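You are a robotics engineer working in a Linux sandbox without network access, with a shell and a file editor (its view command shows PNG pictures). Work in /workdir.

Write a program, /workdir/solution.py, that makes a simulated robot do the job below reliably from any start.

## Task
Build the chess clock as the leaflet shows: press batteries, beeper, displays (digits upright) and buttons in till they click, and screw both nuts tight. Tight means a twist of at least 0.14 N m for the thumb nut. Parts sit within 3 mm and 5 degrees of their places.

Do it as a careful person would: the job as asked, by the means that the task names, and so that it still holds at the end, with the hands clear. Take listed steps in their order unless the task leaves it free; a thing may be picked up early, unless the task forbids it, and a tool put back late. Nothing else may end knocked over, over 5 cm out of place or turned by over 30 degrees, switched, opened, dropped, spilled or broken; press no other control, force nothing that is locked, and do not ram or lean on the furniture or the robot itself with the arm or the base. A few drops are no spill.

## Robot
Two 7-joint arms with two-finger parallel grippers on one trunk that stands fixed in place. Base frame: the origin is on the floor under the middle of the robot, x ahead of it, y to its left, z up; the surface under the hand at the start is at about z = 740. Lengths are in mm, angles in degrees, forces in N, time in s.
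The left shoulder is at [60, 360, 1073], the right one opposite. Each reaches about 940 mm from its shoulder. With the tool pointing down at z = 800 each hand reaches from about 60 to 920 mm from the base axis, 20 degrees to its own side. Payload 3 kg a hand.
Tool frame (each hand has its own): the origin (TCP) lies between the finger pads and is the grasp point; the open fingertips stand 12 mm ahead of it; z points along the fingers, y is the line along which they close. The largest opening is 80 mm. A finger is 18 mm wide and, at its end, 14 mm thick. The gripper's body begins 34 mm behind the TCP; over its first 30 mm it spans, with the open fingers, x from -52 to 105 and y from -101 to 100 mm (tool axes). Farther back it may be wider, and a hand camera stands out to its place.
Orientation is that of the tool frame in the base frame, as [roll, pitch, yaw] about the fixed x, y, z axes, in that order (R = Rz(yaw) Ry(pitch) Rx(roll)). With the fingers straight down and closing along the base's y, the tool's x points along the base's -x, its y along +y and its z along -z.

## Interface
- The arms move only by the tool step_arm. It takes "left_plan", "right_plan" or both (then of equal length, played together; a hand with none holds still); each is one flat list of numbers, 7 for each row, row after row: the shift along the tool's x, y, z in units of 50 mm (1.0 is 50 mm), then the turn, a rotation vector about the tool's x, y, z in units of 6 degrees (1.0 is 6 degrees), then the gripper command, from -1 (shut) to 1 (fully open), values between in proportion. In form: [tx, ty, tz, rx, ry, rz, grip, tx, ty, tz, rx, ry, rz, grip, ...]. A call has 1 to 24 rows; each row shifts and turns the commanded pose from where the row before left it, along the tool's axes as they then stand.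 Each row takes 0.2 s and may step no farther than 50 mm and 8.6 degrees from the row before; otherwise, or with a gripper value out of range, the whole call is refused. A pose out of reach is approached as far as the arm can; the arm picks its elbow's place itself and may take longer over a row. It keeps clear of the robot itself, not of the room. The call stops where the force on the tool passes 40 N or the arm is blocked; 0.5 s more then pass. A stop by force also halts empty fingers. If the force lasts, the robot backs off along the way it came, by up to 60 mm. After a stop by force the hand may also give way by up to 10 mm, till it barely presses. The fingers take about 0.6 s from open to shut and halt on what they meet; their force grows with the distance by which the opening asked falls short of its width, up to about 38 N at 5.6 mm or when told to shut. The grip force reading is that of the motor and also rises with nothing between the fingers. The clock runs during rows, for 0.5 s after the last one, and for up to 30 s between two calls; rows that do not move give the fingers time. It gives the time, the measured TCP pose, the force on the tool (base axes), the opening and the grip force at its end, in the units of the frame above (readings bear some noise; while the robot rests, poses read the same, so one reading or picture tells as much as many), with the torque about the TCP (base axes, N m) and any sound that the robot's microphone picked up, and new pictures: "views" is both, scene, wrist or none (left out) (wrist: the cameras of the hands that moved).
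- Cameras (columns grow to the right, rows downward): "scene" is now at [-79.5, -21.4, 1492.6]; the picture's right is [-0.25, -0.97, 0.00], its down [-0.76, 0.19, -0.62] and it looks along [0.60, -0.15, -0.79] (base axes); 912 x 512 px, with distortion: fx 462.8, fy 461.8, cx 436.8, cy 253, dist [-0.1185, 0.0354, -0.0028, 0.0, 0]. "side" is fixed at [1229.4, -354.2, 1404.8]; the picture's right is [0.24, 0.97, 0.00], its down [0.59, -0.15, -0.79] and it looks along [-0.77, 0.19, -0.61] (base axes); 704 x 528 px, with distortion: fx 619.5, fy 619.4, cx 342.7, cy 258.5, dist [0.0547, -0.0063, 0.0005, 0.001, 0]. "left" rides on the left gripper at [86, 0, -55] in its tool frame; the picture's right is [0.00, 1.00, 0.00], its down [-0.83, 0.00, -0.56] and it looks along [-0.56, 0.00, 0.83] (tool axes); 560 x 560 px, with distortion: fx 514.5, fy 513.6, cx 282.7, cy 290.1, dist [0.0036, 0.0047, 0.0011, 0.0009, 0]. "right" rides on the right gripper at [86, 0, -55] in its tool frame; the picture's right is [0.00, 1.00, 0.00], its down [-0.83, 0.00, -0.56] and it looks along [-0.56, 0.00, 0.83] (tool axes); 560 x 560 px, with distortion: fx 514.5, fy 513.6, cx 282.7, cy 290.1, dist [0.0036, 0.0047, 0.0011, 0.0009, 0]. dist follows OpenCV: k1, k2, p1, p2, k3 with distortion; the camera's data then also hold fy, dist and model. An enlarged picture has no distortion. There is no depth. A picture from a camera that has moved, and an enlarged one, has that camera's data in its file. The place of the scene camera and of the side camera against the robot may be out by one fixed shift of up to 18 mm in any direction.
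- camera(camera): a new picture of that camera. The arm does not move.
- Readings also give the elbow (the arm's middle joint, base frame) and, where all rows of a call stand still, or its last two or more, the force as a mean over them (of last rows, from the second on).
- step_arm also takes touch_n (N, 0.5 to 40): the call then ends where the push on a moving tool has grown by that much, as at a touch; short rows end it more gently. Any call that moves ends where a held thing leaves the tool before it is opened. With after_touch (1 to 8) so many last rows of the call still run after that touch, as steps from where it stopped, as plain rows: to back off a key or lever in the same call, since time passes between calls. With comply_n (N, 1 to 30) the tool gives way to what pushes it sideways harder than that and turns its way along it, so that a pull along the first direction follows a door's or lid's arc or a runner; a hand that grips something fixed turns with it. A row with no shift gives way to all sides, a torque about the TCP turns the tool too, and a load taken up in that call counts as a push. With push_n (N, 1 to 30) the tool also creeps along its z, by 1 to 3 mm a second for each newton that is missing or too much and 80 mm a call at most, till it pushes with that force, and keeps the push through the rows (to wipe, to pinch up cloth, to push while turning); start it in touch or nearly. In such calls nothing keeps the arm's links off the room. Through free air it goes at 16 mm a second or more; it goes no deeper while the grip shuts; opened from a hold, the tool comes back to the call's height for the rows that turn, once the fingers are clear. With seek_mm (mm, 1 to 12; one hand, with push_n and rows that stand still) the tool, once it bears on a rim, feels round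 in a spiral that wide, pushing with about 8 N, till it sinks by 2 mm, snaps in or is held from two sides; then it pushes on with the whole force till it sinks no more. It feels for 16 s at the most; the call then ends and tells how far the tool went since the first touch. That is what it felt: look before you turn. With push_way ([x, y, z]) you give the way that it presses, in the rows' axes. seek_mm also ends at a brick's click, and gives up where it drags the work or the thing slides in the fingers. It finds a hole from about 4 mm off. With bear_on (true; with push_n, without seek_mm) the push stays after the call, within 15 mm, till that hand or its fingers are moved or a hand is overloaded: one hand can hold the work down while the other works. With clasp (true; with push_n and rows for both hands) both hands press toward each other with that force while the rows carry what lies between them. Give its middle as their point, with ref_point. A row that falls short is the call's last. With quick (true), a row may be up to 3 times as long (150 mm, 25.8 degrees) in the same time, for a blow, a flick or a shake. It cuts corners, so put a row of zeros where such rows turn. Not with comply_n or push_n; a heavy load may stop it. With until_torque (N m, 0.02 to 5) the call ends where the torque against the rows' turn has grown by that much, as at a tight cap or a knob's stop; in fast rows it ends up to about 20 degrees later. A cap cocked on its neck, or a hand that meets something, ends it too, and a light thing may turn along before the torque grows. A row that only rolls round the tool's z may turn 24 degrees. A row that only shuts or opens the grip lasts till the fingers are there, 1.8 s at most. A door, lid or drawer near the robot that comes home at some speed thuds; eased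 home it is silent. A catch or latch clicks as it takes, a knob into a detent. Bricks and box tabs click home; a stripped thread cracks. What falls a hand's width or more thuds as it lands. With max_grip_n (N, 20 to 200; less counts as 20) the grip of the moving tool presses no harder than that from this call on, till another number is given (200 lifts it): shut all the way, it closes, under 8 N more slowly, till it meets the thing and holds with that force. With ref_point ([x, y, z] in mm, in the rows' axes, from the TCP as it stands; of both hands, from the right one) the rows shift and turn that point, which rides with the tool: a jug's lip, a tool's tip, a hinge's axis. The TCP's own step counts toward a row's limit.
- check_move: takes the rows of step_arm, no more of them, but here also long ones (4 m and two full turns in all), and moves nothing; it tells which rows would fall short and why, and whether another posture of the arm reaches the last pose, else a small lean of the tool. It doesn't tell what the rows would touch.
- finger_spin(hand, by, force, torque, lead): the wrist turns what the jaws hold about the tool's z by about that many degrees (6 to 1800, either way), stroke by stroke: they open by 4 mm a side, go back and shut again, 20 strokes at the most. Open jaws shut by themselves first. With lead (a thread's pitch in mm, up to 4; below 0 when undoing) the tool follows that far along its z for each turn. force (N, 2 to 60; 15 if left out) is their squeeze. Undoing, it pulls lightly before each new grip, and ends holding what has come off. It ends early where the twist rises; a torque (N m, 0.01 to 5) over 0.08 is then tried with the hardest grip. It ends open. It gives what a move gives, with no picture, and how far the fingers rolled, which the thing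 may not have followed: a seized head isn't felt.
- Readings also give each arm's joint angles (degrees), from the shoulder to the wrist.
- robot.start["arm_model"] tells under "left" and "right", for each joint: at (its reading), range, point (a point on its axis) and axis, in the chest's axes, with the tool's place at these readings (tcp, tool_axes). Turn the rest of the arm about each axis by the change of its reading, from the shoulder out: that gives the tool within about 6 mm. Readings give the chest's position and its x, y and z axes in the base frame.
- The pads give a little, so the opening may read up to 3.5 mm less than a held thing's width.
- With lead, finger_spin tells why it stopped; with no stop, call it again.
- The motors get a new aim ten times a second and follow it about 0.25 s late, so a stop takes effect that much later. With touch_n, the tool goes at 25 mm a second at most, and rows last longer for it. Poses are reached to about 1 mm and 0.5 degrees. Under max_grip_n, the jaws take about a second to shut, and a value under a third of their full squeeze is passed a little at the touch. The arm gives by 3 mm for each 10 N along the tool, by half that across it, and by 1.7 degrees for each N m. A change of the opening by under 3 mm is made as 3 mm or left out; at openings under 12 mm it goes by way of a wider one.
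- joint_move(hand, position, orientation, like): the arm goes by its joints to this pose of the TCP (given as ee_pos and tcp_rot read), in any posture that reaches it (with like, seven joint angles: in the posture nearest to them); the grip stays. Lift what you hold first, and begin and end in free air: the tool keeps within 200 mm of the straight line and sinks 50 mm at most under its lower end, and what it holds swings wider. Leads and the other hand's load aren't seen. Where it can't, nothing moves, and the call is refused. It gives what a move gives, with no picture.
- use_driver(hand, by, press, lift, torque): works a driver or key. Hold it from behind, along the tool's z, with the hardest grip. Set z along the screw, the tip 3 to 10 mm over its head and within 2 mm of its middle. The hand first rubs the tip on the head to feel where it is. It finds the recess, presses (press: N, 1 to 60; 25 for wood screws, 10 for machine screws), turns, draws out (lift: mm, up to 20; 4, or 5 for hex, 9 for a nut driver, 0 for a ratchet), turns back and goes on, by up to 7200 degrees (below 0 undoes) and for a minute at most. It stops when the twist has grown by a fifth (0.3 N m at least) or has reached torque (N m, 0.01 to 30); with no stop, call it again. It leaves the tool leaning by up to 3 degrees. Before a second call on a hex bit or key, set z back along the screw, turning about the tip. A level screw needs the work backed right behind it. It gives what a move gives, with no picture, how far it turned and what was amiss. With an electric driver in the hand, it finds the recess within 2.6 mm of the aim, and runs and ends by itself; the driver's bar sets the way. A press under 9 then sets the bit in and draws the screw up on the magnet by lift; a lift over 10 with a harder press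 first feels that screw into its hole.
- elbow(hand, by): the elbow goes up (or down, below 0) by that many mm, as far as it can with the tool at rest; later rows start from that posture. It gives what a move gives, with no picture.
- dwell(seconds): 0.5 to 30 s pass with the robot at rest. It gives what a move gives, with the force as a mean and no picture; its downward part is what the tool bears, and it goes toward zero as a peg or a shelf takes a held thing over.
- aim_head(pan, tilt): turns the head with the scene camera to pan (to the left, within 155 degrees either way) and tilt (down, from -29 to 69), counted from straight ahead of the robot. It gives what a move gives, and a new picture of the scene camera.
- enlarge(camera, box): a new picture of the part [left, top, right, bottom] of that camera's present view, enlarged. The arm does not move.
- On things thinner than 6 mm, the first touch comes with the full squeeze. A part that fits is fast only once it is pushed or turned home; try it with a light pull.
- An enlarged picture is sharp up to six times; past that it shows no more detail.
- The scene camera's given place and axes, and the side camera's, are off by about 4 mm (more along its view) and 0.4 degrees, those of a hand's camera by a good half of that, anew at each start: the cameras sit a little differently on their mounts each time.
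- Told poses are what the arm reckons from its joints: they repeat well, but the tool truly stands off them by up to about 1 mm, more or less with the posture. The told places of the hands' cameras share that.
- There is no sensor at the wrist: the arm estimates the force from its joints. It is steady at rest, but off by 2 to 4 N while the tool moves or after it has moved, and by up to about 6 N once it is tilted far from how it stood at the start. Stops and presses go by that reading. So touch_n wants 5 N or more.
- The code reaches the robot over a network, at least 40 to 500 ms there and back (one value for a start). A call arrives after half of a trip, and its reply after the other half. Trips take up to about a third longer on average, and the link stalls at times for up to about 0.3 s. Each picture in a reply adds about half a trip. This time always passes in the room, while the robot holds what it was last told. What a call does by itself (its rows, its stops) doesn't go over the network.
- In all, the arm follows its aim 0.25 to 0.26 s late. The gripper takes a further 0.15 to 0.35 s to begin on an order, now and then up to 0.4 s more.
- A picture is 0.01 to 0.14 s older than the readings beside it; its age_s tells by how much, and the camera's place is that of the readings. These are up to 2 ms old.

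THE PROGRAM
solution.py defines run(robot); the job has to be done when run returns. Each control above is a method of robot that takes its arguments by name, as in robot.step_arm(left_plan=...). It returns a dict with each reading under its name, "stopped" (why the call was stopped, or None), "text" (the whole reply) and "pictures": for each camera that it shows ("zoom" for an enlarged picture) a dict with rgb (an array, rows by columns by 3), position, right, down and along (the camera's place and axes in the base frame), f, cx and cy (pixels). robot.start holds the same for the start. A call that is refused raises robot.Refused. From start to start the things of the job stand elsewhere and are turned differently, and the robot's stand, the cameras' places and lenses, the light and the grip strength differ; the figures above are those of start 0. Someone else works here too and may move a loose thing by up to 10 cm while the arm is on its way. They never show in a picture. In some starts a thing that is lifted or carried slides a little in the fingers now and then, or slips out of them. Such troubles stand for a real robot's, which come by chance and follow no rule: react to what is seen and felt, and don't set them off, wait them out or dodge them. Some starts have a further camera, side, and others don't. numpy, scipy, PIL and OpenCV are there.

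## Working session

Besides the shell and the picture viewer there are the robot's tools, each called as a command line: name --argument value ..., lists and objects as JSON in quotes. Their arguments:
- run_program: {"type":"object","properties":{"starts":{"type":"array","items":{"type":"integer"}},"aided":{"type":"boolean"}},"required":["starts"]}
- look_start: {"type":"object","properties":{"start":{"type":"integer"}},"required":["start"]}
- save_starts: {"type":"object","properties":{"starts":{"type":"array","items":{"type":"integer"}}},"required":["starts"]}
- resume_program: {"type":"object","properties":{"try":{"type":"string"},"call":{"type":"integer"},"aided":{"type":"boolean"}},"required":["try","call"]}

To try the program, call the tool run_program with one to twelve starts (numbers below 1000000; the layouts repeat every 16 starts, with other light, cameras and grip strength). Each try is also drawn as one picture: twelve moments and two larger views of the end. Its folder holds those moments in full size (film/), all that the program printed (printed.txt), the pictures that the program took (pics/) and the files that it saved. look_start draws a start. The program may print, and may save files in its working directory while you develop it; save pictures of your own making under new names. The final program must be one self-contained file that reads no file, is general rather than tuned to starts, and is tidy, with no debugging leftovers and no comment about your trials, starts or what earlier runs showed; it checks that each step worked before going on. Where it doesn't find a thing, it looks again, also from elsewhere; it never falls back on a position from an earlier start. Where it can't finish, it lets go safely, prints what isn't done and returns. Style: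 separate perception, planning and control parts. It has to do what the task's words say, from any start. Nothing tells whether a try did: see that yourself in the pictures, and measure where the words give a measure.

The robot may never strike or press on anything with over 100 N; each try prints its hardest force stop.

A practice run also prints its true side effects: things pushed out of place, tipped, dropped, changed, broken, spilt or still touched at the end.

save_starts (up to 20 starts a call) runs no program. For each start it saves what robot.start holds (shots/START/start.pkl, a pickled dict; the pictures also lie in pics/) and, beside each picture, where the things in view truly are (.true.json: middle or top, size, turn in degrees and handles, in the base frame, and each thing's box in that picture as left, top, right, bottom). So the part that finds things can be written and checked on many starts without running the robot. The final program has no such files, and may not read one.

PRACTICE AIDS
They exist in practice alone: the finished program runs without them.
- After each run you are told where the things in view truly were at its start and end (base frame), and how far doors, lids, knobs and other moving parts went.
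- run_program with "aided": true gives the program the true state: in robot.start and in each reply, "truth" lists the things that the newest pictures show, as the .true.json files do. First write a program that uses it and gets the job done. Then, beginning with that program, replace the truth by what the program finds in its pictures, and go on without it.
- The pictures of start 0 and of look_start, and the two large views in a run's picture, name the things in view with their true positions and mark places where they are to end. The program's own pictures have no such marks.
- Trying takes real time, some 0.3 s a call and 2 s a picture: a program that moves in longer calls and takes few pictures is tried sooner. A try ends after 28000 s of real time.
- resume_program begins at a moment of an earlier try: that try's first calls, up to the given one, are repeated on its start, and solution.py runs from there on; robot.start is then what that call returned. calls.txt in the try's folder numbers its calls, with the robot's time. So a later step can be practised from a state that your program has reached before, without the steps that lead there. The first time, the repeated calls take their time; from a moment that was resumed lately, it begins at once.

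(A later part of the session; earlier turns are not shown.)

```bash
cd /workdir && cat src/64_handler.py src/66_fitter.py src/70_job.py
```

```text
class Handler:
    """Picks things up, passes them from hand to hand and sets them down."""

    def __init__(self, crew, inspector):
        self.crew, self.inspector, self.world = crew, inspector, crew.world

    def lookout(self, pick, backs):
        tool = rolled(pick.thing.kind, pick.thing.pose, -Z_AXIS, X_AXIS) @ pick.grasp.pose
        pose = self.crew.planner().lookout(pick.arm, tool, backs)
        if pose is None:
            raise Setback(f"there is no room to look at the {pick.thing.kind.name}")
        return pose

    def pick_up(self, pick, slot=None):
        """Looks at the thing, chooses the grasp again by what that shows, and lifts the thing."""
        arm, thing = pick.arm, pick.thing
        arm.opening = 80
        self.crew.travel(arm, self.lookout(pick, (150, 120, 90)))
        self.inspector.look_over(arm, thing)
        pick = self.crew.planner().pick(thing, slot, [arm])
        if pick is None:
            raise Hemmed(thing)
        self.crew.travel(arm, self.lookout(pick, (65, 80, 100)))
        self.inspector.look_closely(arm, thing)
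        tool = rolled(thing.kind, thing.pose, -Z_AXIS, X_AXIS) @ pick.grasp.pose
        arm.opening = pick.opening
        self.reach_in(arm, tool, 22)
        self.grip(arm, thing, pick.grasp, tool)
        self.world.things.remove(thing)
        arm.move(arm.aim.advanced(-30), shift=10)

    def reach_in(self, arm, tool, depth):
        """Brings the open fingers round a thing, giving way if they meet anything."""
        arm.glide(tool.advanced(-depth), tool.R[:, 2])
        if arm.feel(tool.R[:, 2] * depth, 9, 5) and np.linalg.norm(arm.pose.p - tool.p) > 1.5:
            arm.move(arm.pose.advanced(-depth - 10), shift=10)
            raise Setback(f"the {arm.name} fingers met something")

    def grip(self, arm, thing, grasp, tool):
        """Shuts the fingers; the pads square the thing, but what the tool is off along them remains."""
        arm.set_opening(0)
        if not -3.6 < arm.width - grasp.width < 1.5:
            width = arm.width
            arm.set_opening(max(width, grasp.width) + 5)
            arm.move(arm.aim.advanced(-40), shift=10)
            raise Setback(f"the fingers closed to {width:.1f} mm on the {thing.kind.name}")
        error = (tool.inverse() @ arm.pose).offset_from(Pose()) * [1, 0, 1, 0, 1, 0]
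        arm.load = Load(thing, (grasp.pose @ Pose().nudged(error)).inverse(), grasp.width)

    def release(self, arm, spare=4.0):
        """Opens the fingers and draws them off; returns where the thing was left."""
        load, pose = arm.load, arm.pose
        arm.set_opening(load.width + spare)
        arm.load = None
        arm.move(arm.aim.advanced(-25), shift=6, leeway=np.inf)
        return pose @ load.pose

    def hand_over(self, giver):
        """Passes a part to the other hand, which takes it by its upper end."""
        planner, load = self.crew.planner(), giver.load
        taker, meeting = planner.other(giver), planner.meeting(giver)
        if meeting is None:
            raise Setback("there is no room for the hands to meet")
        self.crew.travel(giver, meeting.tool)
        self.inspector.check_load(giver)
        taking = planner.taking(load)
        if taking is None:
            raise Setback(f"the {load.kind.name} has slid in the fingers")
        taker.opening = 80
        self.crew.travel(taker, (giver.pose @ taking.tool).advanced(-70), alone=False)
        tool = self.inspector.look_across(taker, giver) @ (load.pose.inverse() @ taking.tool)
        taker.opening = taking.grasp.width + 8
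        self.reach_in(taker, tool, 14)
        self.grip(taker, load.thing, taking.grasp, tool)
        self.release(giver, 8)
        giver.move(giver.aim.advanced(-50))
        return taker

    def set_down(self, arm, poses):
        """Puts the load down at the first of these poses that the hand can get to."""
        load, planner = arm.load, self.crew.planner()
        pose = next((pose for pose in poses if planner.stance(arm, load.tool_for(pose), load.width + 6) < 20), None)
        if pose is None:
            raise Setback(f"there is no room to put the {load.kind.name} down")
        self.crew.travel(arm, load.tool_for(pose).lifted(60))
        self.inspector.check_load(arm)
        tool = load.tool_for(pose)
        arm.move(tool.lifted(8), shift=12)
        arm.feel(-11 * Z_AXIS, 6)
        self.release(arm, 6)
        load.thing.pose, load.thing.doubt = pose, 2.0
        self.world.things.append(load.thing)

    def put_aside(self, arm, kept_free=()):
        load = arm.load
        rest = max(load.kind.rests, key=lambda rest: -load.tool_for(rest).R[2, 2])
        self.set_down(arm, FloorPlan(self.world, self.crew.arms).spots(arm, load.thing, rest, kept_free))


class Fitter:
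    """Puts the part that a hand holds into its place in the clock."""

    AROUND = [(0, 0), (1, 0), (-1, 0), (0, 1), (0, -1), (1, 1), (-1, -1), (1, -1), (-1, 1)]
    ALONG = [(0, 0), (1, 0), (-1, 0), (2, 0), (-2, 0), (3, 0), (-3, 0)]

    def __init__(self, crew, inspector, handler):
        self.crew, self.inspector, self.handler, self.world = crew, inspector, handler, crew.world

    def placement(self, arm, slot):
        placement = self.crew.planner().placement(arm, arm.load, slot)
        if placement is None:
            raise Setback(f"the {slot.name} cannot be put in as it is held")
        return placement.pose

    def align(self, arm, slot):
        """Brings the load over its slot; returns its place and the case's frame."""
        clock = self.world.clock
        place = self.placement(arm, slot)
        lookout = self.crew.planner().clock_lookout(arm, arm.load.tool_for(clock.pose @ place), clock.pose(place.p))
        if lookout is None:
            raise Setback("there is no room to look at the clock")
        self.crew.travel(arm, lookout)
        self.inspector.check_load(arm)
        views = self.inspector.find_clock(arm)
        tool = arm.load.tool_for(clock.pose @ place)
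        arm.move(tool.lifted(90), tool.lifted(slot.entry + 20))
        self.inspector.check_load(arm)
        return place, self.world.guided_frame(self.inspector.find_clock(arm, views), slot.base)

    def lower(self, arm, slot, tool, frame):
        """Lets the load down into its guides, trying a little to each side where it meets their rims."""
        arm.glide(tool.lifted(slot.entry + 2.5), -Z_AXIS)
        for x, y in self.ALONG if slot.kind is BATTERY else self.AROUND:
            if x or y:
                beside = tool.shifted(0.7 * frame.R @ [x, y, 0])
                arm.move(arm.aim.lifted(5), beside.lifted(arm.height_over(tool) + 5), beside.lifted(arm.height_over(tool) + 2), shift=1.5)
            arm.feel(-(arm.height_over(tool) + 3.5) * Z_AXIS, 6, 1.2)
            if arm.height_over(tool) < slot.catch:
                return
        raise Setback(f"the {slot.name} does not go in")

    def click(self, arm, tool):
        """Presses harder and harder till the part clicks; tells whether it has."""
        sounds = self.crew.link.sounds
        for force in (12, 20, 30):
            if not sounds:
                arm.feel(-(2 + force / 2) * Z_AXIS, force, 1.0)
        return bool(sounds)

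    def screw(self, arm):
        arm.load = None
        for _ in range(8):
            reply = self.crew.link.call("finger_spin", hand=arm.name, by=1080, force=15, torque=0.2, lead=1.0)
            arm.aim, arm.opening = arm.pose, arm.width
            if reply["stopped"]:
                break
        arm.move(arm.aim.lifted(25), shift=6)

    def install(self, arm, slot):
        place, frame = self.align(arm, slot)
        tool = arm.load.tool_for(frame @ place)
        self.crew.link.sounds.clear()
        self.lower(arm, slot, tool, frame)
        if slot.kind is NUT:
            self.screw(arm)
        else:
            if slot.kind in CLICKING:
                self.click(arm, tool)
            self.handler.release(arm)
        self.inspector.check_seat(arm, slot, place)


# ======================================================================================
# The job
# ======================================================================================


class Job:
    """The leaflet's steps in their order, each tried again after a setback."""

    def __init__(self, robot):
        self.world = World()
        self.crew = Crew(Link(robot), self.world)
        self.inspector = Inspector(self.crew)
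        self.handler = Handler(self.crew, self.inspector)
        self.fitter = Fitter(self.crew, self.inspector, self.handler)

    def fetch(self, slot):
        """Gets a part into a hand that can put it into the slot."""
        for _ in range(3):
            planner = self.crew.planner(lenient=True)
            pick = cheapest(planner.pick(thing, slot) for thing in self.world.of_kind(slot.kind))
            if pick is None:
                raise Setback(f"no {slot.kind.name} is to be had")
            self.handler.pick_up(pick, slot)
            arm, planner = pick.arm, self.crew.planner()
            if not planner.placement(arm, arm.load, slot) and planner.taking(arm.load):
                arm = self.handler.hand_over(arm)
            if planner.placement(arm, arm.load, slot):
                return arm
            self.handler.put_aside(arm)
        raise Setback(f"the {slot.name} cannot be brought to the clock")

    def install(self, slot):
        self.fitter.install(self.fetch(slot), slot)

    def recover(self):
        for arm in self.crew.arms:
            if arm.load and arm.width < arm.load.width - 4:
                arm.load = None
            if arm.load:
                self.handler.put_aside(arm)
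        self.inspector.survey()

    def persist(self, step, *arguments):
        for attempt in range(3):
            try:
                if attempt:
                    self.recover()
                return step(*arguments)
            except Setback as setback:
                print(f"Setback: {setback}.")
        raise Setback("too many setbacks")
```

```bash
cd /workdir && cat src/26_kinds.py src/27_slots.py src/52_grasps.py src/54_planner.py
```

```text
TABLE_Z = 740.0
TRAY_HEIGHT = 8.0


class Kind:
    """A sort of thing: its shape, how many there are, and how it comes to rest."""

    def __init__(self, name, shape, count=1, rests=None, round_=False, sway=0.2, twin=None):
        self.name, self.shape, self.count = name, shape, count
        self.round = round_                 # the same at every turn about its z
        self.sway = sway                    # how far it may be tilted on a tray's ridges
        self.twin = twin                    # the turn after which it looks nearly the same
        self.rests = rests or [Pose()]      # on a level surface at z = 0; the first is the usual
        low, high = shape.bounds
        self.middle, self.span = (low + high) / 2, float(np.linalg.norm(high - low))
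        self.large = self.span > 150


def on_side(height, tip=90.0):
    """A round thing that lies with its origin at that height."""
    return Pose([0, 0, height], turn([0, tip, 0]))


def upside_down(height):
    return on_side(height, 180)


CASE = Kind("case", case_shape())
COVER = Kind("cover", cover_shape(), sway=1.0)
BOARD = Kind("board", board_shape(), sway=8.0)
ROCKER = Kind("rocker bar", rocker_shape(), rests=[Pose([0, 0, 12]), Pose([0, 0, 5])], sway=0.5)
DISPLAY = Kind("display", display_shape(), 2, sway=8.0, twin=flat_pose([0, 0, 0], 180))
BATTERY = Kind("battery", battery_shape(), 2, [on_side(7.25)], True, 6.0)
NUT = Kind("nut", nut_shape(), 2, [Pose(), on_side(9.85), upside_down(14)], True)
BUTTON = Kind("button", button_shape(), 4, [on_side(6.5), Pose(), upside_down(22)], True, 1.0, upside_down(22))
WHITE_PLUNGER = Kind("white plunger", plunger_shape("white"), 1, [Pose(), on_side(3.8, 74), upside_down(37)], True)
BLACK_PLUNGER = Kind("black plunger", plunger_shape("black"), 1, WHITE_PLUNGER.rests, True)
BEEPER = Kind("beeper", beeper_shape(), 1, [Pose(), on_side(8), upside_down(15)], True, twin=upside_down(15))
SQUARE_TRAY = Kind("square tray", square_tray_shape())
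LONG_TRAY = Kind("long tray", long_tray_shape())
LEAFLET = Kind("leaflet", leaflet_shape(), rests=[Pose([0, 0, 3], turn([60, 0, 0]))])

TRAYS = [SQUARE_TRAY, LONG_TRAY]
PARTS = [COVER, BOARD, ROCKER, DISPLAY, BATTERY, NUT, WHITE_PLUNGER, BUTTON, BLACK_PLUNGER, BEEPER]


class Slot:
    """A part's place in the case's frame."""

    def __init__(self, name, kind, place, entry, catch, base, rot=None):
        self.name, self.kind, self.pose = name, kind, Pose(place, rot)
        self.entry = entry                  # how far above its place it first meets a guide
        self.catch = catch                  # lower than this, it has passed all the guides' rims
        self.base = base                    # the kind of part that bears those guides

    @property
    def variants(self):
        """The poses in this place that come to the same."""
        upright = self.kind.round and self.pose.tilt < 1
        step = 15 if upright else 180 if self.kind in (BATTERY, ROCKER) else 360
        return [Pose(self.pose.p, turn([0, 0, yaw]) @ self.pose.R) for yaw in range(0, 360, step)]


SIDES = (("left", -1), ("right", 1))
SLOTS = [
    Slot("beeper", BEEPER, [0, -14, 6], 4, 1.5, CASE),
    *(Slot(f"{name} battery", BATTERY, [side * 40, -14, 14.7], 13, 7.5, CASE, turn([0, 90, 0])) for name, side in SIDES),
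    Slot("board", BOARD, [0, -14, 23], 26, 1.6, CASE),
    *(Slot(f"{name} display", DISPLAY, [side * 42, -2, 25], 3.5, 1.7, BOARD) for name, side in SIDES),
    *(Slot(f"button {number}", BUTTON, [x, -32, 25], 7, 4, BOARD) for number, x in enumerate((-39, -13, 13, 39), 1)),
    Slot("rocker bar", ROCKER, [0, 34, 29.8], 10, 2, CASE),
    Slot("cover", COVER, [0, 0, 26], 23, 2.3, CASE),
    *(Slot(f"{name} nut", NUT, [side * 73, -32, 41], 8, 6, CASE) for name, side in SIDES),
    Slot("white plunger", WHITE_PLUNGER, [-50, 34, 35], 19, 4, COVER),
    Slot("black plunger", BLACK_PLUNGER, [50, 34, 35], 19, 4, COVER),
]
CLICKING = (BEEPER, BATTERY, DISPLAY, BUTTON)


class Grasp:
    """The tool's pose in a part's frame, the part's width between the pads, and a cost."""

    def __init__(self, pose, width, cost=0.0):
        self.pose, self.width, self.cost = pose, width, cost


def pinches(site, inward, across, width, depths, cost=0.0):
    """Grasps that close along across, with the fingertips at each depth inward of the site."""
    grasps = []
    for (rank, depth), lean, sign in itertools.product(enumerate(depths), (0, -12, 12, -24, 24), (1, -1)):
        axes = np.c_[np.cross(sign * across, inward), sign * across, inward] @ turn([0, lean, 0])
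        reach = (depth - 9 * abs(np.sin(np.radians(lean)))) / np.cos(np.radians(lean))
        if reach > 2:
            pose = Pose(site, axes).advanced(reach - FINGERTIP)
            grasps.append(Grasp(pose, width, cost + 1.5 * rank + abs(lean) / 6))
    return grasps


def from_above(x, y, z, across, width, depths, cost=0.0):
    return pinches([x, y, z], -Z_AXIS, across, width, depths, cost)


def from_end(z, inward, width, depths):
    """Along a round part's axis."""
    return [grasp for angle in range(0, 180, 15)
            for grasp in pinches([0, 0, z], inward * Z_AXIS, level(angle), width, depths)]


def from_side(z, width, depths, cost=0.0):
    """On the flanks of a round part that lies with its x down."""
    return pinches([0, 0, z], X_AXIS, Y_AXIS, width, depths, cost)


def by_ends(z, length, depths):
    """On the two ends of a round part that lies with its x down."""
    return [grasp for y in (0, -4, 4)
            for grasp in pinches([0, y, z], X_AXIS, Z_AXIS, length, depths, 2 + abs(y) / 2)]


def plunger_grasps():
    return from_end(37, -1, 22, [11]) + from_end(0, 1, 8, [14]) + from_side(12, 8, [4, 2.5])


GRASPS = {
    CASE: [*(grasp for side in (-1, 1) for grasp in from_above(0, side * 48.5, 26, Y_AXIS, 3, [13], 1 + side)),
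           *from_above(0, 34, 34, Y_AXIS, 20.5, [12], 3),
           *(grasp for side in (-1, 1) for grasp in from_above(side * 83.5, -10, 26, X_AXIS, 3, [13], 6))],
    BEEPER: from_end(15, -1, 16, [9.5, 7.5]) + from_end(0, 1, 16, [6]) + from_side(-2.5, 16, [6]),
    BATTERY: [*(grasp for z in (0, -10, 10) for grasp in from_side(z, 14.5, [4, 5.5, 2.5], abs(z) / 3)),
              *by_ends(0, 50, [5.5, 3])],
    BOARD: from_above(0, 12, 14, X_AXIS, 16, [8]) + from_above(0, 12, 14, Y_AXIS, 24, [9], 0.5),
    DISPLAY: [*(grasp for x in (0, -12, 12) for grasp in from_above(x, 0, 14, Y_AXIS, 24, [6.2, 10], abs(x) / 3)),
              *from_above(0, 0, 14, X_AXIS, 58, [10, 7])],
    BUTTON: [*from_end(22, -1, 13, [7.3]), *from_end(0, 1, 13, [10]), *from_side(2.5, 13, [5, 3]),
             *from_side(11, 13, [5, 3], 1), *by_ends(11, 22, [5.5, 3])],
    ROCKER: [grasp for x in (-20, 20) for grasp in from_above(x, 0, 5, Y_AXIS, 10, [7])],
    COVER: [*(grasp for x in (0, -25, 25) for grasp in from_above(x, 34, 28, Y_AXIS, 24, [11], abs(x) / 10)),
            *from_above(0, -2, 15, X_AXIS, 23.6, [11], 2)],
    NUT: [*from_end(14, -1, 19.8, [7.5, 5]), *from_end(0, 1, 19.8, [7.5]), *from_side(-1.5, 19.8, [6]),
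          *from_side(9, 19.8, [6], 1), *by_ends(7, 14, [6])],
    WHITE_PLUNGER: plunger_grasps(),
    BLACK_PLUNGER: plunger_grasps(),
}


def rolled(kind, pose, down, ahead):
    """The same pose of a round part, with its x down where it lies and ahead where it stands."""
    if not kind.round:
        return pose
    towards = down if abs(pose.R[:, 2] @ down) < 0.7 else ahead
    return Pose(pose.p, pose.R @ turn([0, 0, heading(towards @ pose.R)]))


class Load:
    """A thing between the pads, with its pose in the tool frame as it was gripped and as last seen."""

    def __init__(self, thing, pose, width):
        self.thing, self.kind, self.width = thing, thing.kind, width
        self.gripped = self.pose = rolled(thing.kind, pose, Z_AXIS, X_AXIS)

    def tool_for(self, pose):
        """The tool's pose that puts the thing at that pose."""
        return pose @ self.pose.inverse()


FAR_APART = 12.0


def gap_between(one, other):
    """The distance between two (shape, pose) pairs, up to FAR_APART; below zero where they overlap."""
    gap = FAR_APART
    for (shape, pose), (solid, solid_pose) in ((one, other), (other, one)):
        points = (solid_pose.inverse() @ pose)(shape.probes)
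        low, high = solid.bounds
        points = points[((points > low - gap) & (points < high + gap)).all(1)]
        if len(points):
            gap = min(gap, solid.distance(points).min())
    return gap


def crowding(gap):
    return np.inf if gap < 0.4 else max(12 / (gap + 0.6) - 1, 0)


class Choice:
    """An option of the planner, with its cost."""

    def __init__(self, cost, **details):
        self.cost = cost
        vars(self).update(details)


def cheapest(choices):
    return min((choice for choice in choices if choice and choice.cost < np.inf),
               key=lambda choice: choice.cost, default=None)


class Planner:
    """Chooses grasps and poses by clearance and reach; it holds for the world as it now is."""

    DETOUR = 20.0                           # the cost of having to set a part down on the way

    def __init__(self, world, arms, lenient=False):
        self.world, self.arms, self.lenient = world, arms, lenient
        self.placements = {}

    def other(self, arm):
        return next(other for other in self.arms if other is not arm)

    def crowding_of(self, body, skipped=()):
        """The cost of a (shape, pose) pair's nearness to the table and to what lies on it."""
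        shape, pose = body
        points = pose(shape.probes)
        if points[:, 2].min() < TABLE_Z + 0.6:
            return np.inf
        cost, low, high = 0.0, points.min(0) - 30, points.max(0) + 30
        for thing in self.world.others(*skipped):
            outline = thing.outline
            if (outline.max(0) > low).all() and (outline.min(0) < high).all():
                doubt = 0.0 if self.lenient and thing.kind is not LEAFLET else thing.doubt
                gap = gap_between(body, (thing.kind.shape, thing.pose.lifted(-doubt)))
                cost += crowding(gap if gap == FAR_APART else gap - doubt)
        return min(cost, 60.0) if self.lenient else cost

    def stance(self, arm, tool, opening, skipped=()):
        """The cost of having the hand at that pose."""
        cost = self.crowding_of((hand_shape(opening), tool), skipped)
        return cost + arm.kinematics.effort(tool) if cost < np.inf else cost

    def placement(self, arm, load, slot):
        """The best pose in the case's frame in which the arm can put its load into the slot."""
        key = arm.name, slot.name, tuple(np.round(np.r_[load.pose.p, load.pose.R.ravel()], 2) + 0.0)
        if key not in self.placements:
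            clock, options = self.world.clock, []
            for pose in slot.variants:
                tool = load.tool_for(pose)
                if angle_between(tool.R[:, 2], -Z_AXIS) < (4 if slot.kind is NUT else 30):
                    cost = crowding(gap_between((hand_shape(load.width + 3), tool), (clock.kind.shape, Pose())))
                    if cost < np.inf:
                        cost += self.stance(arm, clock.pose @ tool, load.width + 3, [clock, load.thing])
                    options.append(Choice(cost, pose=pose))
            self.placements[key] = cheapest(options)
        return self.placements[key]

    def taking(self, load):
        """The grasp by which the other hand can take a round part from its upper end."""
        axis, options = load.pose.R[:, 2], []
        if not load.kind.round or load.kind is BATTERY or axis[0] > 0.3 or axis[2] < -0.3:
            return None
        for grasp in GRASPS[load.kind]:
            tool = load.pose @ grasp.pose
            if grasp.pose.R[2, 2] < -0.999 and tool.R[1, 1] < -0.99:
                gap = gap_between((hand_shape(load.width), Pose()), (hand_shape(grasp.width), tool))
                options.append(Choice(grasp.cost + crowding(gap - 0.8), grasp=grasp, tool=tool))
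        return cheapest(options)

    def meeting(self, giver):
        """Where the giver is to hold out its load."""
        taking = self.taking(giver.load)
        lean = -angle_between(taking.tool.R[:, 2], Z_AXIS) / 2
        options = []
        for x, height in itertools.product((560, 500, 620), (130, 170)):
            tool = Pose([x, 0, TABLE_Z + height], tool_axes(-90 * giver.side, lean))
            options.append(Choice(height / 40 + self.stance(giver, tool, 30)
                                  + self.stance(self.other(giver), tool @ taking.tool, 30)
                                  + self.stance(self.other(giver), (tool @ taking.tool).advanced(-80), 30), tool=tool))
        return cheapest(options)

    def onward(self, arm, load, slot):
        """The cost of getting a load from the hand into the slot."""
        direct = self.placement(arm, load, slot)
        if direct:
            return min(direct.cost, self.DETOUR)
        taking = self.taking(load)
        if taking:
            taken = Load(load.thing, taking.grasp.pose.inverse(), taking.grasp.width)
            placement = self.placement(self.other(arm), taken, slot)
            return min(taking.cost + (placement.cost if placement else np.inf), self.DETOUR)
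        return self.DETOUR + 5

    def pick(self, thing, slot=None, arms=None):
        """The best arm, grasp and opening for a thing that is bound for the slot, if for any."""
        best = None
        pose = rolled(thing.kind, thing.pose, -Z_AXIS, X_AXIS)
        for grasp in sorted(GRASPS[thing.kind], key=lambda grasp: grasp.cost):
            if best and grasp.cost + 2 > best.cost:
                break
            tool = pose @ grasp.pose
            if angle_between(tool.R[:, 2], -Z_AXIS) > 36:
                continue
            opened = cheapest(Choice(extra + self.crowding_of((hand_shape(grasp.width + spare), tool), [thing]),
                                     opening=grasp.width + spare) for spare, extra in ((8, 0), (4.5, 2)))
            for arm in (arms or self.arms) if opened else ():
                cost = grasp.cost + opened.cost + arm.kinematics.effort(tool)
                if cost < (best.cost if best else np.inf):
                    load = Load(thing, grasp.pose.inverse(), grasp.width)
                    cost += self.onward(arm, load, slot) if slot else 0
                    best = cheapest([best, Choice(cost, thing=thing, arm=arm, grasp=grasp, opening=opened.opening)])
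        return best

    def overhead(self, arm, pose):
        """The pose, raised over all that lies about and drawn back from the leaflet."""
        points = pose(hand_shape(80).probes)
        if arm.load:
            points = np.vstack([points, (pose @ arm.load.pose)(arm.load.kind.shape.corners)])
        skyline = max((thing.outline[:, 2].max() for thing in self.world.things if thing.kind is not LEAFLET),
                      default=TABLE_Z + 150)
        pose = pose.lifted(max(max(skyline, TABLE_Z + 50) + 20 - points[:, 2].min(), 0))
        for leaflet in self.world.of_kind(LEAFLET):
            normal = leaflet.pose.R[:, 2]
            ahead = (pose.p - leaflet.pose.p) @ normal
            pose = pose.shifted(unit(normal * [1, 1, 0]) * max(125 - ahead, 0) / np.linalg.norm(normal[:2]))
        return pose

    def route(self, arm, goal, joints):
        """Poses that lead over everything to the goal, turning the way that the joints allow."""
        start, end = self.overhead(arm, arm.aim), self.overhead(arm, goal)
        count = int(np.abs(joints - arm.joints).max() / 30) + 1
        between = [Pose(start.towards(end, share).p, arm.kinematics.chain(arm.joints + (joints - arm.joints) * share)[2].R)
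                   for share in np.arange(1, count) / count]
        return [arm.aim.lifted(start.p[2] - arm.aim.p[2]), start, *(self.overhead(arm, pose) for pose in between),
                end, goal.lifted(end.p[2] - goal.p[2]), goal]

    def lookout(self, arm, tool, backs, opening=40):
        """A free pose some way back from the tool's pose, at the first of these distances that will do."""
        for back in backs:
            if self.stance(arm, tool.advanced(-back), opening) < 25:
                return tool.advanced(-back)
        return None

    def both_sides(self, arm, pose):
        """Free poses to either side of this one, for pictures that give depth."""
        sides = [pose.shifted(pose.R[:, 1] * shift) for shift in (50, -50)]
        return [side if self.stance(arm, side, 80) < 25 else pose for side in sides]

    def clock_lookout(self, arm, tool, point):
        """A pose near the tool's from which the camera sees much of the clock past the load."""
        clock, options = self.world.clock, []
        points = clock.pose(clock.kind.shape.points[::3])
        weights = np.exp(-np.linalg.norm(points - point, axis=1) / 80)
        for back, x, y in itertools.product((90, 130), (0, -45, -90), (0, -60, 60)):
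            pose = (tool @ Pose([x, y, 0])).lifted(back)
            seen = weights @ arm.preview(pose).shows(points) / weights.sum()
            options.append(Choice(np.linalg.norm(pose.p - tool.p) / 60 - 10 * seen, pose=pose))
        for option in sorted(options, key=lambda option: option.cost):
            if self.stance(arm, option.pose, 40) < 25:
                return option.pose
        return None


class FloorPlan:
    """The table from above, as a grid, for finding room on it."""

    PITCH, ORIGIN, SIZE = 5.0, np.array([300.0, -750.0]), (130, 300)

    def __init__(self, world, arms):
        self.world = world
        self.places = self.ORIGIN + self.PITCH * np.stack(np.indices(self.SIZE), -1)
        self.shoulders = {arm.name: arm.kinematics.shoulder[:2] for arm in arms}

    def covered(self, outlines):
        mask = np.zeros(self.SIZE, np.uint8)
        for outline in outlines:
            cells = np.round((outline[:, :2] - self.ORIGIN) / self.PITCH).astype(np.int32)
            cv2.fillConvexPoly(mask, cv2.convexHull(np.ascontiguousarray(cells[:, ::-1])), 1)
        return mask

    def room(self, outlines, footprint):
        """For each place, the gap that a footprint there leaves to the outlines and the table's edge."""
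        free = self.covered([self.world.outline]) & (1 - self.covered(outlines))
        distance = cv2.distanceTransform(free, cv2.DIST_L2, 5) * self.PITCH
        kernel = self.covered([footprint[:, :2] + self.ORIGIN + 22 * self.PITCH])[:45, :45]
        kernel[22, 22] = 1
        return cv2.erode(distance, kernel)

    def stretch(self, names, points):
        """For each place, how far points that go with it lie beyond the easy reach of these arms."""
        spans = [np.linalg.norm(self.places + point[:2] - self.shoulders[name], axis=-1)
                 for name in names for point in points]
        return np.max([np.maximum(span - 745, 400 - span) for span in spans], axis=0).clip(0)

    def best_places(self, costs, poses, count):
        """The cheapest few poses, given a map of costs for each pose about the origin."""
        costs = np.array(costs)[:, ::2, ::2]
        order = np.unravel_index(np.argsort(costs, axis=None)[:count], costs.shape)
        return [poses[index].shifted([*self.places[2 * row, 2 * column], TABLE_Z])
                for index, row, column in zip(*order) if costs[index, row, column] < np.inf]

    def spots(self, arm, thing, rest, kept_free=()):
        """Good poses in which the arm might set a thing down, the best first."""
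        outlines = [other.outline for other in self.world.others(thing)] + list(kept_free)
        poses, costs = [], []
        for yaw in range(0, 360, 30):
            poses.append(flat_pose([0, 0, 0], yaw) @ rest)
            room = self.room(outlines, poses[-1](thing.kind.shape.corners))
            costs.append(np.where(room < 10, np.inf, np.maximum(40 - room, 0)) + abs(wrap(yaw - 90, 180)) / 20
                         + self.stretch([arm.name], np.zeros((1, 3))) + self.stretch(self.shoulders, np.zeros((1, 3))) / 30
                         + np.linalg.norm(self.places - thing.pose.p[:2], axis=-1) / 100)
        return self.best_places(costs, poses, 400)

    def site(self):
        """Where the case had best stand: within reach of both arms, with little to clear away."""
        clock = self.world.clock
        small = [thing for thing in self.world.of_kind(*PARTS) if thing.kind.span < 100]
        fixed = [thing.outline for thing in self.world.others(clock, *small)]
        poses, costs = [], []
        for change in range(-90, 91, 15):
            poses.append(flat_pose([0, 0, 0], clock.pose.yaw + change))
            footprint = poses[-1](CASE.shape.corners)
            room = self.room(fixed, footprint)
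            cost = np.where(room < 10, np.inf, np.maximum(20 - room, 0)) + abs(change) / 15
            cost += self.stretch(self.shoulders, poses[-1]([slot.pose.p for slot in SLOTS]))
            cost += np.linalg.norm(self.places - clock.pose.p[:2], axis=-1) / 50
            costs.append(cost + sum(8 * (self.room([thing.outline], footprint) < 15) for thing in small))
        return self.best_places(costs, poses, 1)
```

```bash
cd /workdir && cat dev/debug.py dev/exp2.py dev/exp7.py dev/mk.sh dev/tail.sh; cat src/10_geometry.py
```

```text
# ---- dev layer
import pickle, base64, os, time, traceback
DBG={'n':0,'calls':0}
def note(*a): print(f"[{DBG['calls']}]",*a,flush=True)
def overlay(views,shape,pose,tag):
    ims=[]
    for view in views:
        im=np.clip(view.rgb[...,::-1]*(170/max(np.percentile(view.rgb,97),60)),0,255).astype('u1').copy()
        for u in Edges(view,shape,pose).pixels: cv2.circle(im,(int(u[0]*16),int(u[1]*16)),14,(255,255,0),-1,cv2.LINE_AA,4)
        ims.append(im)
    DBG['n']+=1; cv2.imwrite(f"o{DBG['calls']:04d}_{tag.replace(' ','_')}.jpg",np.hstack(ims))
def dump(tag,**k):
    for key,v in k.items():
        if key=='views': k[key]=[dict(rgb=w.rgb,focal=w.focal,centre=w.centre,camera=(w.camera.p,w.camera.R),told=(w.told.p,w.told.R),cast=w.palette.cast,screens=[(shape_name(s),P.p,P.R) for s,P in w.screens]) for w in v]
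        elif isinstance(v,Pose): k[key]=(v.p,v.R)
    pickle.dump(k,open(f"d{DBG['calls']:04d}_{tag.replace(' ','_')}.pkl",'wb'))
def shape_name(s):
    for k in [CASE,*PARTS,*TRAYS]:
        if k.shape is s: return k.name
    return round(2*s.boxes[0,:,1].mean().__abs__()-14) if len(s.boxes)==6 else 'clock'
def wrap_method(cls,name):
    def deco(f):
        old=getattr(cls,name); setattr(cls,name,lambda self,*a,**k:f(old,self,*a,**k))
    return deco
def r1(v): return np.round(np.asarray(v,float),1).tolist()
def logcall(name,k,r):
    if DBG.get('replay'): return
    if isinstance(r,dict): r={**r,'pictures':{c:{**p,'rgb':cv2.imencode('.png',p['rgb'])[1] if DBG.get('full') else None} for c,p in (r.get('pictures') or {}).items()}}
    with open('log.pkl','ab') as f: pickle.dump((DBG['calls'],name,k,r),f)
@wrap_method(Link,'__init__')
def _(old,self,robot):
    old(self,robot); logcall('start',{},robot.start)
    if 'STATE' in globals():
        pic=dict(rgb=np.random.randint(90,110,(560,560,3)).astype('u1'),f=514.,cx=280.,cy=280.,position=[0,0,0],right=[1,0,0],down=[0,1,0],along=[0,0,1])
        self.readings['pictures']={'left':pic,'right':pic}
@wrap_method(Link,'call')
def _(old,self,name,**k):
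    try: r=old(self,name,**k)
    except Setback as e: DBG['calls']+=1; logcall(name,k,str(e)); raise
    DBG['calls']+=1; logcall(name,k,r)
    if r.get('heard') or (r['stopped'] and "row's line" not in r['stopped']): note('   !',name,r.get('heard',''),(r['stopped'] or '')[:110])
    if 'seek_mm' in k or name=='finger_spin': note('   ',[l[:150] for l in r['text'].split('\n') if not l.startswith(('left','right','chest','head p','time_s','heard'))])
    return r
@wrap_method(Inspector,'calibrate_hand')
def _(old,self,arm):
    old(self,arm); note('calib',arm.name,r1(arm.correction.offset_from(Pose())),self.world.clock.pose)
@wrap_method(World,'measured')
def _(old,self,views,thing):
    P=old(self,views,thing); overlay(views,thing.kind.shape,P,'m_'+thing.kind.name); dump('m',views=views,kind=thing.kind.name,pose=P,before=thing.pose)
    note(' measured',thing.kind.name,r1(P(thing.kind.middle)),'tilt%.1f'%P.tilt,'d',r1(P(thing.kind.middle)-thing.centre),'sup',[round(edge_support([v],thing.kind.shape,P),2) for v in views]); return P
@wrap_method(World,'tracked')
def _(old,self,views):
    P=old(self,views); k=self.clock.kind; overlay(views,k.shape,P,'t'); note(' clock',r1(P.offset_from(self.clock.pose)[[0,1,2,5]]),'sup',[round(edge_support([v],k.shape,P),2) for v in views]); return P
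_held=held_pose
def held_pose(view,shape,believed):
    P,slid=_held(view,shape,believed); n=shape_name(shape); overlay([view],shape,P,'h_'+n); dump('h',views=[view],kind=n,pose=P,before=believed)
    note(' held',n,r1(P.offset_from(believed)),'sup%.2f'%edge_support([view],shape,P),'SLID' if slid else ''); return P,slid
@wrap_method(Inspector,'confirm')
def _(old,self,views,kind,pose,failure):
    DBG['last']=(views,kind,pose); DBG['sup']=edge_support(views,kind.shape,pose)
    if DBG['sup']<self.LEAST_SUPPORT: overlay(views,kind.shape,pose,'FAIL'); dump('fail',views=views,kind=kind.name,pose=pose)
    return old(self,views,kind,pose,failure)
@wrap_method(Inspector,'look_closely')
def _(old,self,arm,thing):
    b=thing.pose; old(self,arm,thing); note(' close',r1(thing.pose.offset_from(b)),'sup%.2f'%DBG['sup']); overlay(DBG['last'][0],thing.kind.shape,thing.pose,'c')
@wrap_method(Inspector,'look_across')
def _(old,self,taker,giver):
    P=old(self,taker,giver); note(' across',r1(P.offset_from(giver.pose@giver.load.pose)),'sup%.2f'%DBG['sup']); overlay(DBG['last'][0],giver.load.kind.shape,P,'x'); return P
@wrap_method(Inspector,'check_seat')
def _(old,self,arm,slot,place):
    P,s=old(self,arm,slot,place); note(' seat',slot.name,r1(P.offset_from(place)),'sup%.2f'%s); return P,s
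@wrap_method(Handler,'grip')
def _(old,self,arm,thing,grasp,tool):
    old(self,arm,thing,grasp,tool); note(' grip',arm.name,thing.kind.name,arm.width,'at',r1(arm.load.pose.p),'err',r1((tool.inverse()@arm.pose).offset_from(Pose())))
@wrap_method(Arm,'swing')
def _(old,self,pose,joints):
    note(' swing',r1(self.joints),r1(joints)); old(self,pose,joints)
def save_state(job,tag):
    W=job.world; pk=lambda P:(P.p,P.R)
    S=dict(calls=DBG['calls'],outline=W.outline,things=[('clock' if t is W.clock else t.kind.name,pk(t.pose),t.doubt) for t in W.things],seated=[(s.name,pk(P)) for s,P in W.seated.items()],head=pk(job.inspector.head_correction),
      arms=[dict(cor=pk(a.correction),cast=a.palette.cast,opening=a.opening,aim=pk(a.aim),mount=pk(a.told_mount),lens=(a.lens.focal,a.lens.centre),kin=a.kinematics.__dict__|dict(efforts={},tool=pk(a.kinematics.tool)),load=a.load and (a.load.kind.name,pk(a.load.pose),a.load.width)) for a in job.crew.arms])
    pickle.dump(S,open(f"s{DBG['calls']:04d}_{tag.replace(' ','_')}.pkl",'wb'))
def load_state(job,S):
    W=job.world; K={k.name:k for k in [CASE,LEAFLET,*TRAYS,*PARTS]}; DBG['calls']=S['calls']; W.outline=S['outline']; job.inspector.head_correction=Pose(*S['head'])
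    for n,P in S['seated']: W.seat(next(s for s in SLOTS if s.name==n),Pose(*P))
    for n,P,d in S['things']:
        t=W.clock if n=='clock' else Thing(K[n],None); t.pose,t.doubt=Pose(*P),d; W.things.append(t)
    for a,s in zip(job.crew.arms,S['arms']):
        a.correction=Pose(*s['cor']); a.palette=Palette.__new__(Palette); a.palette.cast=s['cast']; a.opening=s['opening']; a.aim=Pose(*s['aim']); a.told_mount=Pose(*s['mount']); a.lens.focal,a.lens.centre=s['lens']
        a.kinematics.__dict__.update(s['kin']|dict(tool=Pose(*s['kin']['tool'])))
        if s['load']: a.load=Load(Thing(K[s['load'][0]],Pose()),Pose(*s['load'][1]),s['load'][2])
import sys as _sys, builtins as _b
def quiet(f):
    """All prints go to notes.txt; only the last lines are echoed."""
    def g(robot):
        if DBG.get('replay'): return f(robot)
        out=_sys.stdout; _sys.stdout=open('notes.txt','w')
        try: f(robot)
        except Exception: traceback.print_exc(file=_sys.stdout)
        finally: _sys.stdout.close(); _sys.stdout=out; print(''.join(l[:160]+'\n' for l in open('notes.txt').read().split('\n')[-4:-1]))
    return g
@wrap_method(Fitter,'lower')
def _(old,self,arm,slot,tool,frame):
    DBG['ref']=(tool,frame); save_state(DBG['job'],'above '+slot.name); note(' frame',r1(frame.offset_from(self.world.clock.pose))); old(self,arm,slot,tool,frame)
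@wrap_method(Arm,'feel')
def _(old,self,shift,force,pace=2.0):
    t=old(self,shift,force,pace)
    if DBG.get('ref') and self.load: tool,frame=DBG['ref']; note('  feel',force,t,r1(frame.R.T@(self.pose.p-tool.p)),'F',r1(self.force),'w',self.width)
    return t
@wrap_method(Job,'__init__')
def _(old,self,robot):
    old(self,robot); DBG['job']=self
    if 'STATE' in globals(): load_state(self,STATE)
@wrap_method(Job,'install')
def _(old,self,slot):
    note('==',slot.name); old(self,slot); DBG['ref']=None; save_state(self,slot.name)
@wrap_method(Handler,'pick_up')
def _(old,self,pick,slot=None):
    DBG['ref']=None; note(' pick',pick.thing.kind.name,pick.arm.name,round(pick.cost),r1(pick.thing.centre)); return old(self,pick,slot)
def run(robot):
    job=Job(robot)
    if 'STATE' not in globals(): job.inspector.begin(); save_state(job,'begun')
    for slot in SLOTS[FIRST:]:
        if slot not in job.world.seated: job.persist(job.install,slot)
    job.crew.park(*job.crew.arms)
run=quiet(run)
def screw(self,arm):
    L=self.crew.link; load=arm.load; arm.load=None; W=self.world; slot=next(s for s in SLOTS[FIRST:] if s not in W.seated); R0=arm.aim.R
    def tr():
        T={t['name']:t for t in L.call('camera',camera=arm.name)['truth']}; c,n=T['clock cover'],T['thumb nut']; return c['yaw'],wrap(n['yaw']-c['yaw']),r1(np.array(n['centre'])-arm.pose.p)
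    def centre():
        arm.aim=arm.pose; arm.set_opening(36); arm.move(Pose(arm.aim.p,R0)); self.inspector.find_clock(arm)
        arm.move(Pose(W.clock.pose(slot.pose.p+[0,0,18.3]),R0))
    def twist(thr,push):
        centre(); y0=arm.pose.yaw; arm.set_opening(0)
        r=arm.play([arm.aim@flat_pose([0,0,0],3*(i+1)) for i in range(16)],until_torque=thr,push_n=push)
        note('thr',thr,push,'turned %.1f'%wrap(y0-arm.pose.yaw),bool(r['stopped']),'z',arm.pose.p[2],'F',arm.force[2],'j7',arm.joints[6],tr())
    for i in range(8):
        reply=L.call("finger_spin",hand=arm.name,by=1080,force=15,torque=0.2,lead=0.8); arm.aim,arm.opening=arm.pose,arm.width; note('z',arm.pose.p,tr())
        if reply["stopped"]: break
    for thr in (.25,.3,.35,.4,.45,.5,.6,.8,1.2): twist(thr,12)
    arm.set_opening(30); arm.move(arm.aim.lifted(25),shift=6); raise SystemError
Fitter.screw=screw
#!/bin/bash
# usage: mk.sh extra.py  -> solution.py = src + extra
cd /workdir; cat src/*.py "$@" > solution.py
#!/bin/bash
d=$(ls -d /workdir/runs/*_start$1 | tail -1); echo $d; shift; cat $d/notes.txt | cut -c1-${1:-200}
# ======================================================================================
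# Geometry
# ======================================================================================

X_AXIS, Y_AXIS, Z_AXIS = np.eye(3)


def unit(v):
    v = np.asarray(v, float)
    return v / np.maximum(np.linalg.norm(v, axis=-1, keepdims=True), 1e-9)


def turn(rotvec):
    """Rotation matrix of a rotation vector in degrees."""
    return Rotation.from_rotvec(np.asarray(rotvec, float), degrees=True).as_matrix()


def turn_of(rot):
    """Rotation vector, in degrees, of a rotation matrix."""
    return Rotation.from_matrix(rot).as_rotvec(degrees=True)


def angle_between(a, b):
    return float(np.degrees(np.arccos(np.clip(unit(a) @ unit(b), -1.0, 1.0))))


def wrap(angle, period=360.0):
    return (angle + period / 2) % period - period / 2


def heading(v):
    return float(np.degrees(np.arctan2(v[1], v[0])))


def level(angle):
    """Horizontal unit vector with the given heading."""
    return np.array([np.cos(np.radians(angle)), np.sin(np.radians(angle)), 0.0])


def shortest_turn(a, b):
    """The smallest rotation that takes direction a to direction b."""
    axis = np.cross(unit(a), unit(b))
    if np.linalg.norm(axis) < 1e-9:
        axis = np.cross(a, X_AXIS if abs(unit(a)[0]) < 0.9 else Y_AXIS)
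    return turn(unit(axis) * angle_between(a, b))


class Pose:
    """A rigid transform: position p and rotation matrix R."""

    def __init__(self, p=(0, 0, 0), rot=None):
        self.p = np.array(p, float)
        self.R = np.eye(3) if rot is None else np.array(rot, float)

    def __matmul__(self, other):
        return Pose(self.R @ other.p + self.p, self.R @ other.R)

    def __call__(self, points):
        return np.asarray(points, float) @ self.R.T + self.p

    def __repr__(self):
        return f"at {np.round(self.p, 1)}, turned {self.yaw:.1f}, tilted {self.tilt:.1f}"

    def inverse(self):
        return Pose(-self.R.T @ self.p, self.R.T)

    def shifted(self, shift):
        return Pose(self.p + np.asarray(shift, float), self.R)

    def lifted(self, height):
        return self.shifted([0, 0, height])

    def advanced(self, distance):
        """Shifted along its own z."""
        return self.shifted(self.R[:, 2] * distance)

    def nudged(self, step):
        """Shifted by step[:3] and turned about its own origin by step[3:] (outer axes)."""
        return Pose(self.p + step[:3], turn(step[3:]) @ self.R)

    def offset_from(self, other):
        """The step for which other.nudged(step) is this pose."""
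        return np.r_[self.p - other.p, turn_of(self.R @ other.R.T)]

    def towards(self, other, share):
        return self.nudged(other.offset_from(self) * share)

    @property
    def yaw(self):
        return heading(self.R[:, 0])

    @property
    def tilt(self):
        return angle_between(self.R[:, 2], Z_AXIS)


def flat_pose(p, yaw):
    return Pose(p, turn([0, 0, yaw]))


def tool_axes(yaw, lean=0.0):
    """Fingers down. At yaw 0 the hand camera is nearest the robot; lean raises the camera."""
    return turn([0, 0, yaw]) @ np.diag([-1.0, 1.0, -1.0]) @ turn([0, lean, 0])
```

```bash
cd /workdir && ls runs | tail -12; for d in runs/02[7-9]*; do echo $d; grep -il crack $d/* 2>/dev/null; grep -h "heard\|!" $d/notes.txt | cut -c1-150 | sort | uniq -c | sort -rn | head -5; done; cat src/50_kin.py
```

```text
021_start4
022_start4
023_start20
023_start22
024_start4
024_start5
025_start5
025_start6
026_start6
027_start6
028_start6
029_start6
runs/027_start6
      1 [166]    ! step_arm  stopped in row 3 (right hand): the torque grew by the amount asked; the commanded pose is now the measured one
      1 [161]    ! step_arm  stopped in row 7 (right hand): the torque grew by the amount asked; the commanded pose is now the measured one
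      1 [156]    ! step_arm  stopped in row 3 (right hand): the torque grew by the amount asked; the commanded pose is now the measured one
      1 [151]    ! step_arm  stopped in row 3 (right hand): the torque grew by the amount asked; the commanded pose is now the measured one
      1 [146]    ! step_arm  stopped in row 2 (right hand): the torque grew by the amount asked; the commanded pose is now the measured one
runs/028_start6
      1 [165]    ! step_arm  stopped in row 13 (right hand): the torque grew by the amount asked; the commanded pose is now the measured on
      1 [153]    ! step_arm  stopped in row 4 (right hand): the torque grew by the amount asked; the commanded pose is now the measured one
      1 [141]    ! step_arm  stopped in row 14 (right hand): the torque grew by the amount asked; the commanded pose is now the measured on
      1 [137]    ! step_arm  stopped in row 3 (right hand): the torque grew by the amount asked; the commanded pose is now the measured one
      1 [130]    ! finger_spin  the grip shut on nothing
runs/029_start6
      1 [216]    ! step_arm  stopped in row 4 (right hand): the held thing left the tool; the commanded pose is now the measured one
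      1 [159]    ! step_arm  stopped in row 3 (right hand): the torque grew by the amount asked; the commanded pose is now the measured one
      1 [152]    ! step_arm  stopped in row 3 (right hand): the torque grew by the amount asked; the commanded pose is now the measured one
      1 [145]    ! step_arm  stopped in row 3 (right hand): the torque grew by the amount asked; the commanded pose is now the measured one
      1 [138]    ! step_arm  stopped in row 2 (right hand): the torque grew by the amount asked; the commanded pose is now the measured one
# ======================================================================================
# Planning: reach, clearance and the choice of grasps
# ======================================================================================


class Kinematics:
    """One arm's joints, from the robot's own description of them."""

    EASY = np.array([0.0, 25.0, 0.0, 110.0, 0.0, 50.0, -45.0])
    STIFFNESS = np.array([0.25, 0.2, 1.0, 0.2, 0.3, 0.2, 0.1])

    def __init__(self, model, chest):
        self.rest = np.array(model["at"], float)
        self.limits = np.array(model["range"], float)
        self.points = chest(model["point"])
        self.axes = unit(model["axis"]) @ chest.R.T
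        self.tool = chest @ Pose(model["tcp"], unit(model["tool_axes"]).T)
        self.shoulder = self.points[0]
        self.efforts = {}

    def chain(self, joints):
        """Points on the joint axes, the axes and the tool's pose."""
        moved, points, axes = Pose(), [], []
        for point, axis, rot in zip(self.points, self.axes,
                                    turn(self.axes * (joints - self.rest)[:, None])):
            points.append(moved(point))
            axes.append(moved.R @ axis)
            moved = moved @ Pose(point - rot @ point, rot)
        return np.array(points), np.array(axes), moved @ self.tool

    def strain(self, joints):
        """How awkward a posture is: far from the easy one, near a limit, or stretched out."""
        room = np.minimum(joints - self.limits[:, 0], self.limits[:, 1] - joints)
        return float(np.linalg.norm(self.STIFFNESS * (joints - self.EASY))
                     + 2 * np.maximum(25 - room, 0).sum() + 2 * max(60 - joints[3], 0))

    def settle(self, target, seed, bias=None, margin=7.0):
        """Joints that reach target, found from seed and drawn towards bias; None if it fails."""
        low, high = self.limits[:, 0] + margin, self.limits[:, 1] - margin
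        low[3] = max(low[3], 36.0)
        bias = self.EASY if bias is None else bias
        joints = np.clip(seed, low, high)
        for step in range(40):
            points, axes, tool = self.chain(joints)
            miss = target.offset_from(tool) * [1, 1, 1, 4, 4, 4]
            slopes = np.vstack([np.radians(np.cross(axes, tool.p - points)).T, 4 * axes.T])
            pull = (0.05 * self.STIFFNESS) ** 2
            change, free = np.zeros(7), np.ones(7, bool)
            for _ in range(3):
                part = slopes[:, free]
                change[:] = 0
                change[free] = np.linalg.solve(
                    part.T @ part + np.diag(pull[free] + 0.002 + 1e-3 * np.linalg.norm(miss)),
                    part.T @ miss + (pull * (bias - joints))[free])
                stuck = ((joints <= low) & (change < 0)) | ((joints >= high) & (change > 0))
                if not stuck.any():
                    break
                free &= ~stuck
            change *= min(1.0, 30 / max(np.abs(change).max(), 1e-9))
            joints = np.clip(joints + change, low, high)
            if np.abs(change).max() < 0.3:
                break
        miss = target.offset_from(self.chain(joints)[2])
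        return joints if np.linalg.norm(miss[:3]) < 1.5 and np.linalg.norm(miss[3:]) < 1 else None

    def posture(self, target):
        """The least awkward joints for a tool pose, or None where it is out of reach."""
        wrist = target.p - 207 * target.R[:, 2]
        if np.linalg.norm(wrist - self.shoulder) > 810:
            return None
        seed = self.EASY.copy()
        seed[0] = heading(wrist - self.shoulder) * self.axes[0, 2]
        _, axes, tool = self.chain(seed)
        tipped = shortest_turn(tool.R[:, 2], target.R[:, 2])
        roll = turn_of(target.R @ (tipped @ tool.R).T) @ (tipped @ axes[6])
        found = []
        for last in seed[6] + roll + np.array([-360.0, 0.0, 360.0]):
            if self.limits[6, 0] - 50 < last < self.limits[6, 1] + 50:
                found.append(self.settle(target, np.r_[seed[:6], last]))
        return min((joints for joints in found if joints is not None), key=self.strain, default=None)

    def effort(self, target):
        """The cost of reaching a tool pose; endless where it is out of reach."""
        key = tuple(np.round(np.r_[target.p / 4, target.R[:, 1:].ravel() * 20]).astype(int))
        if key not in self.efforts:
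            joints = self.posture(target)
            self.efforts[key] = np.inf if joints is None else self.strain(joints) / 10
        return self.efforts[key]
```

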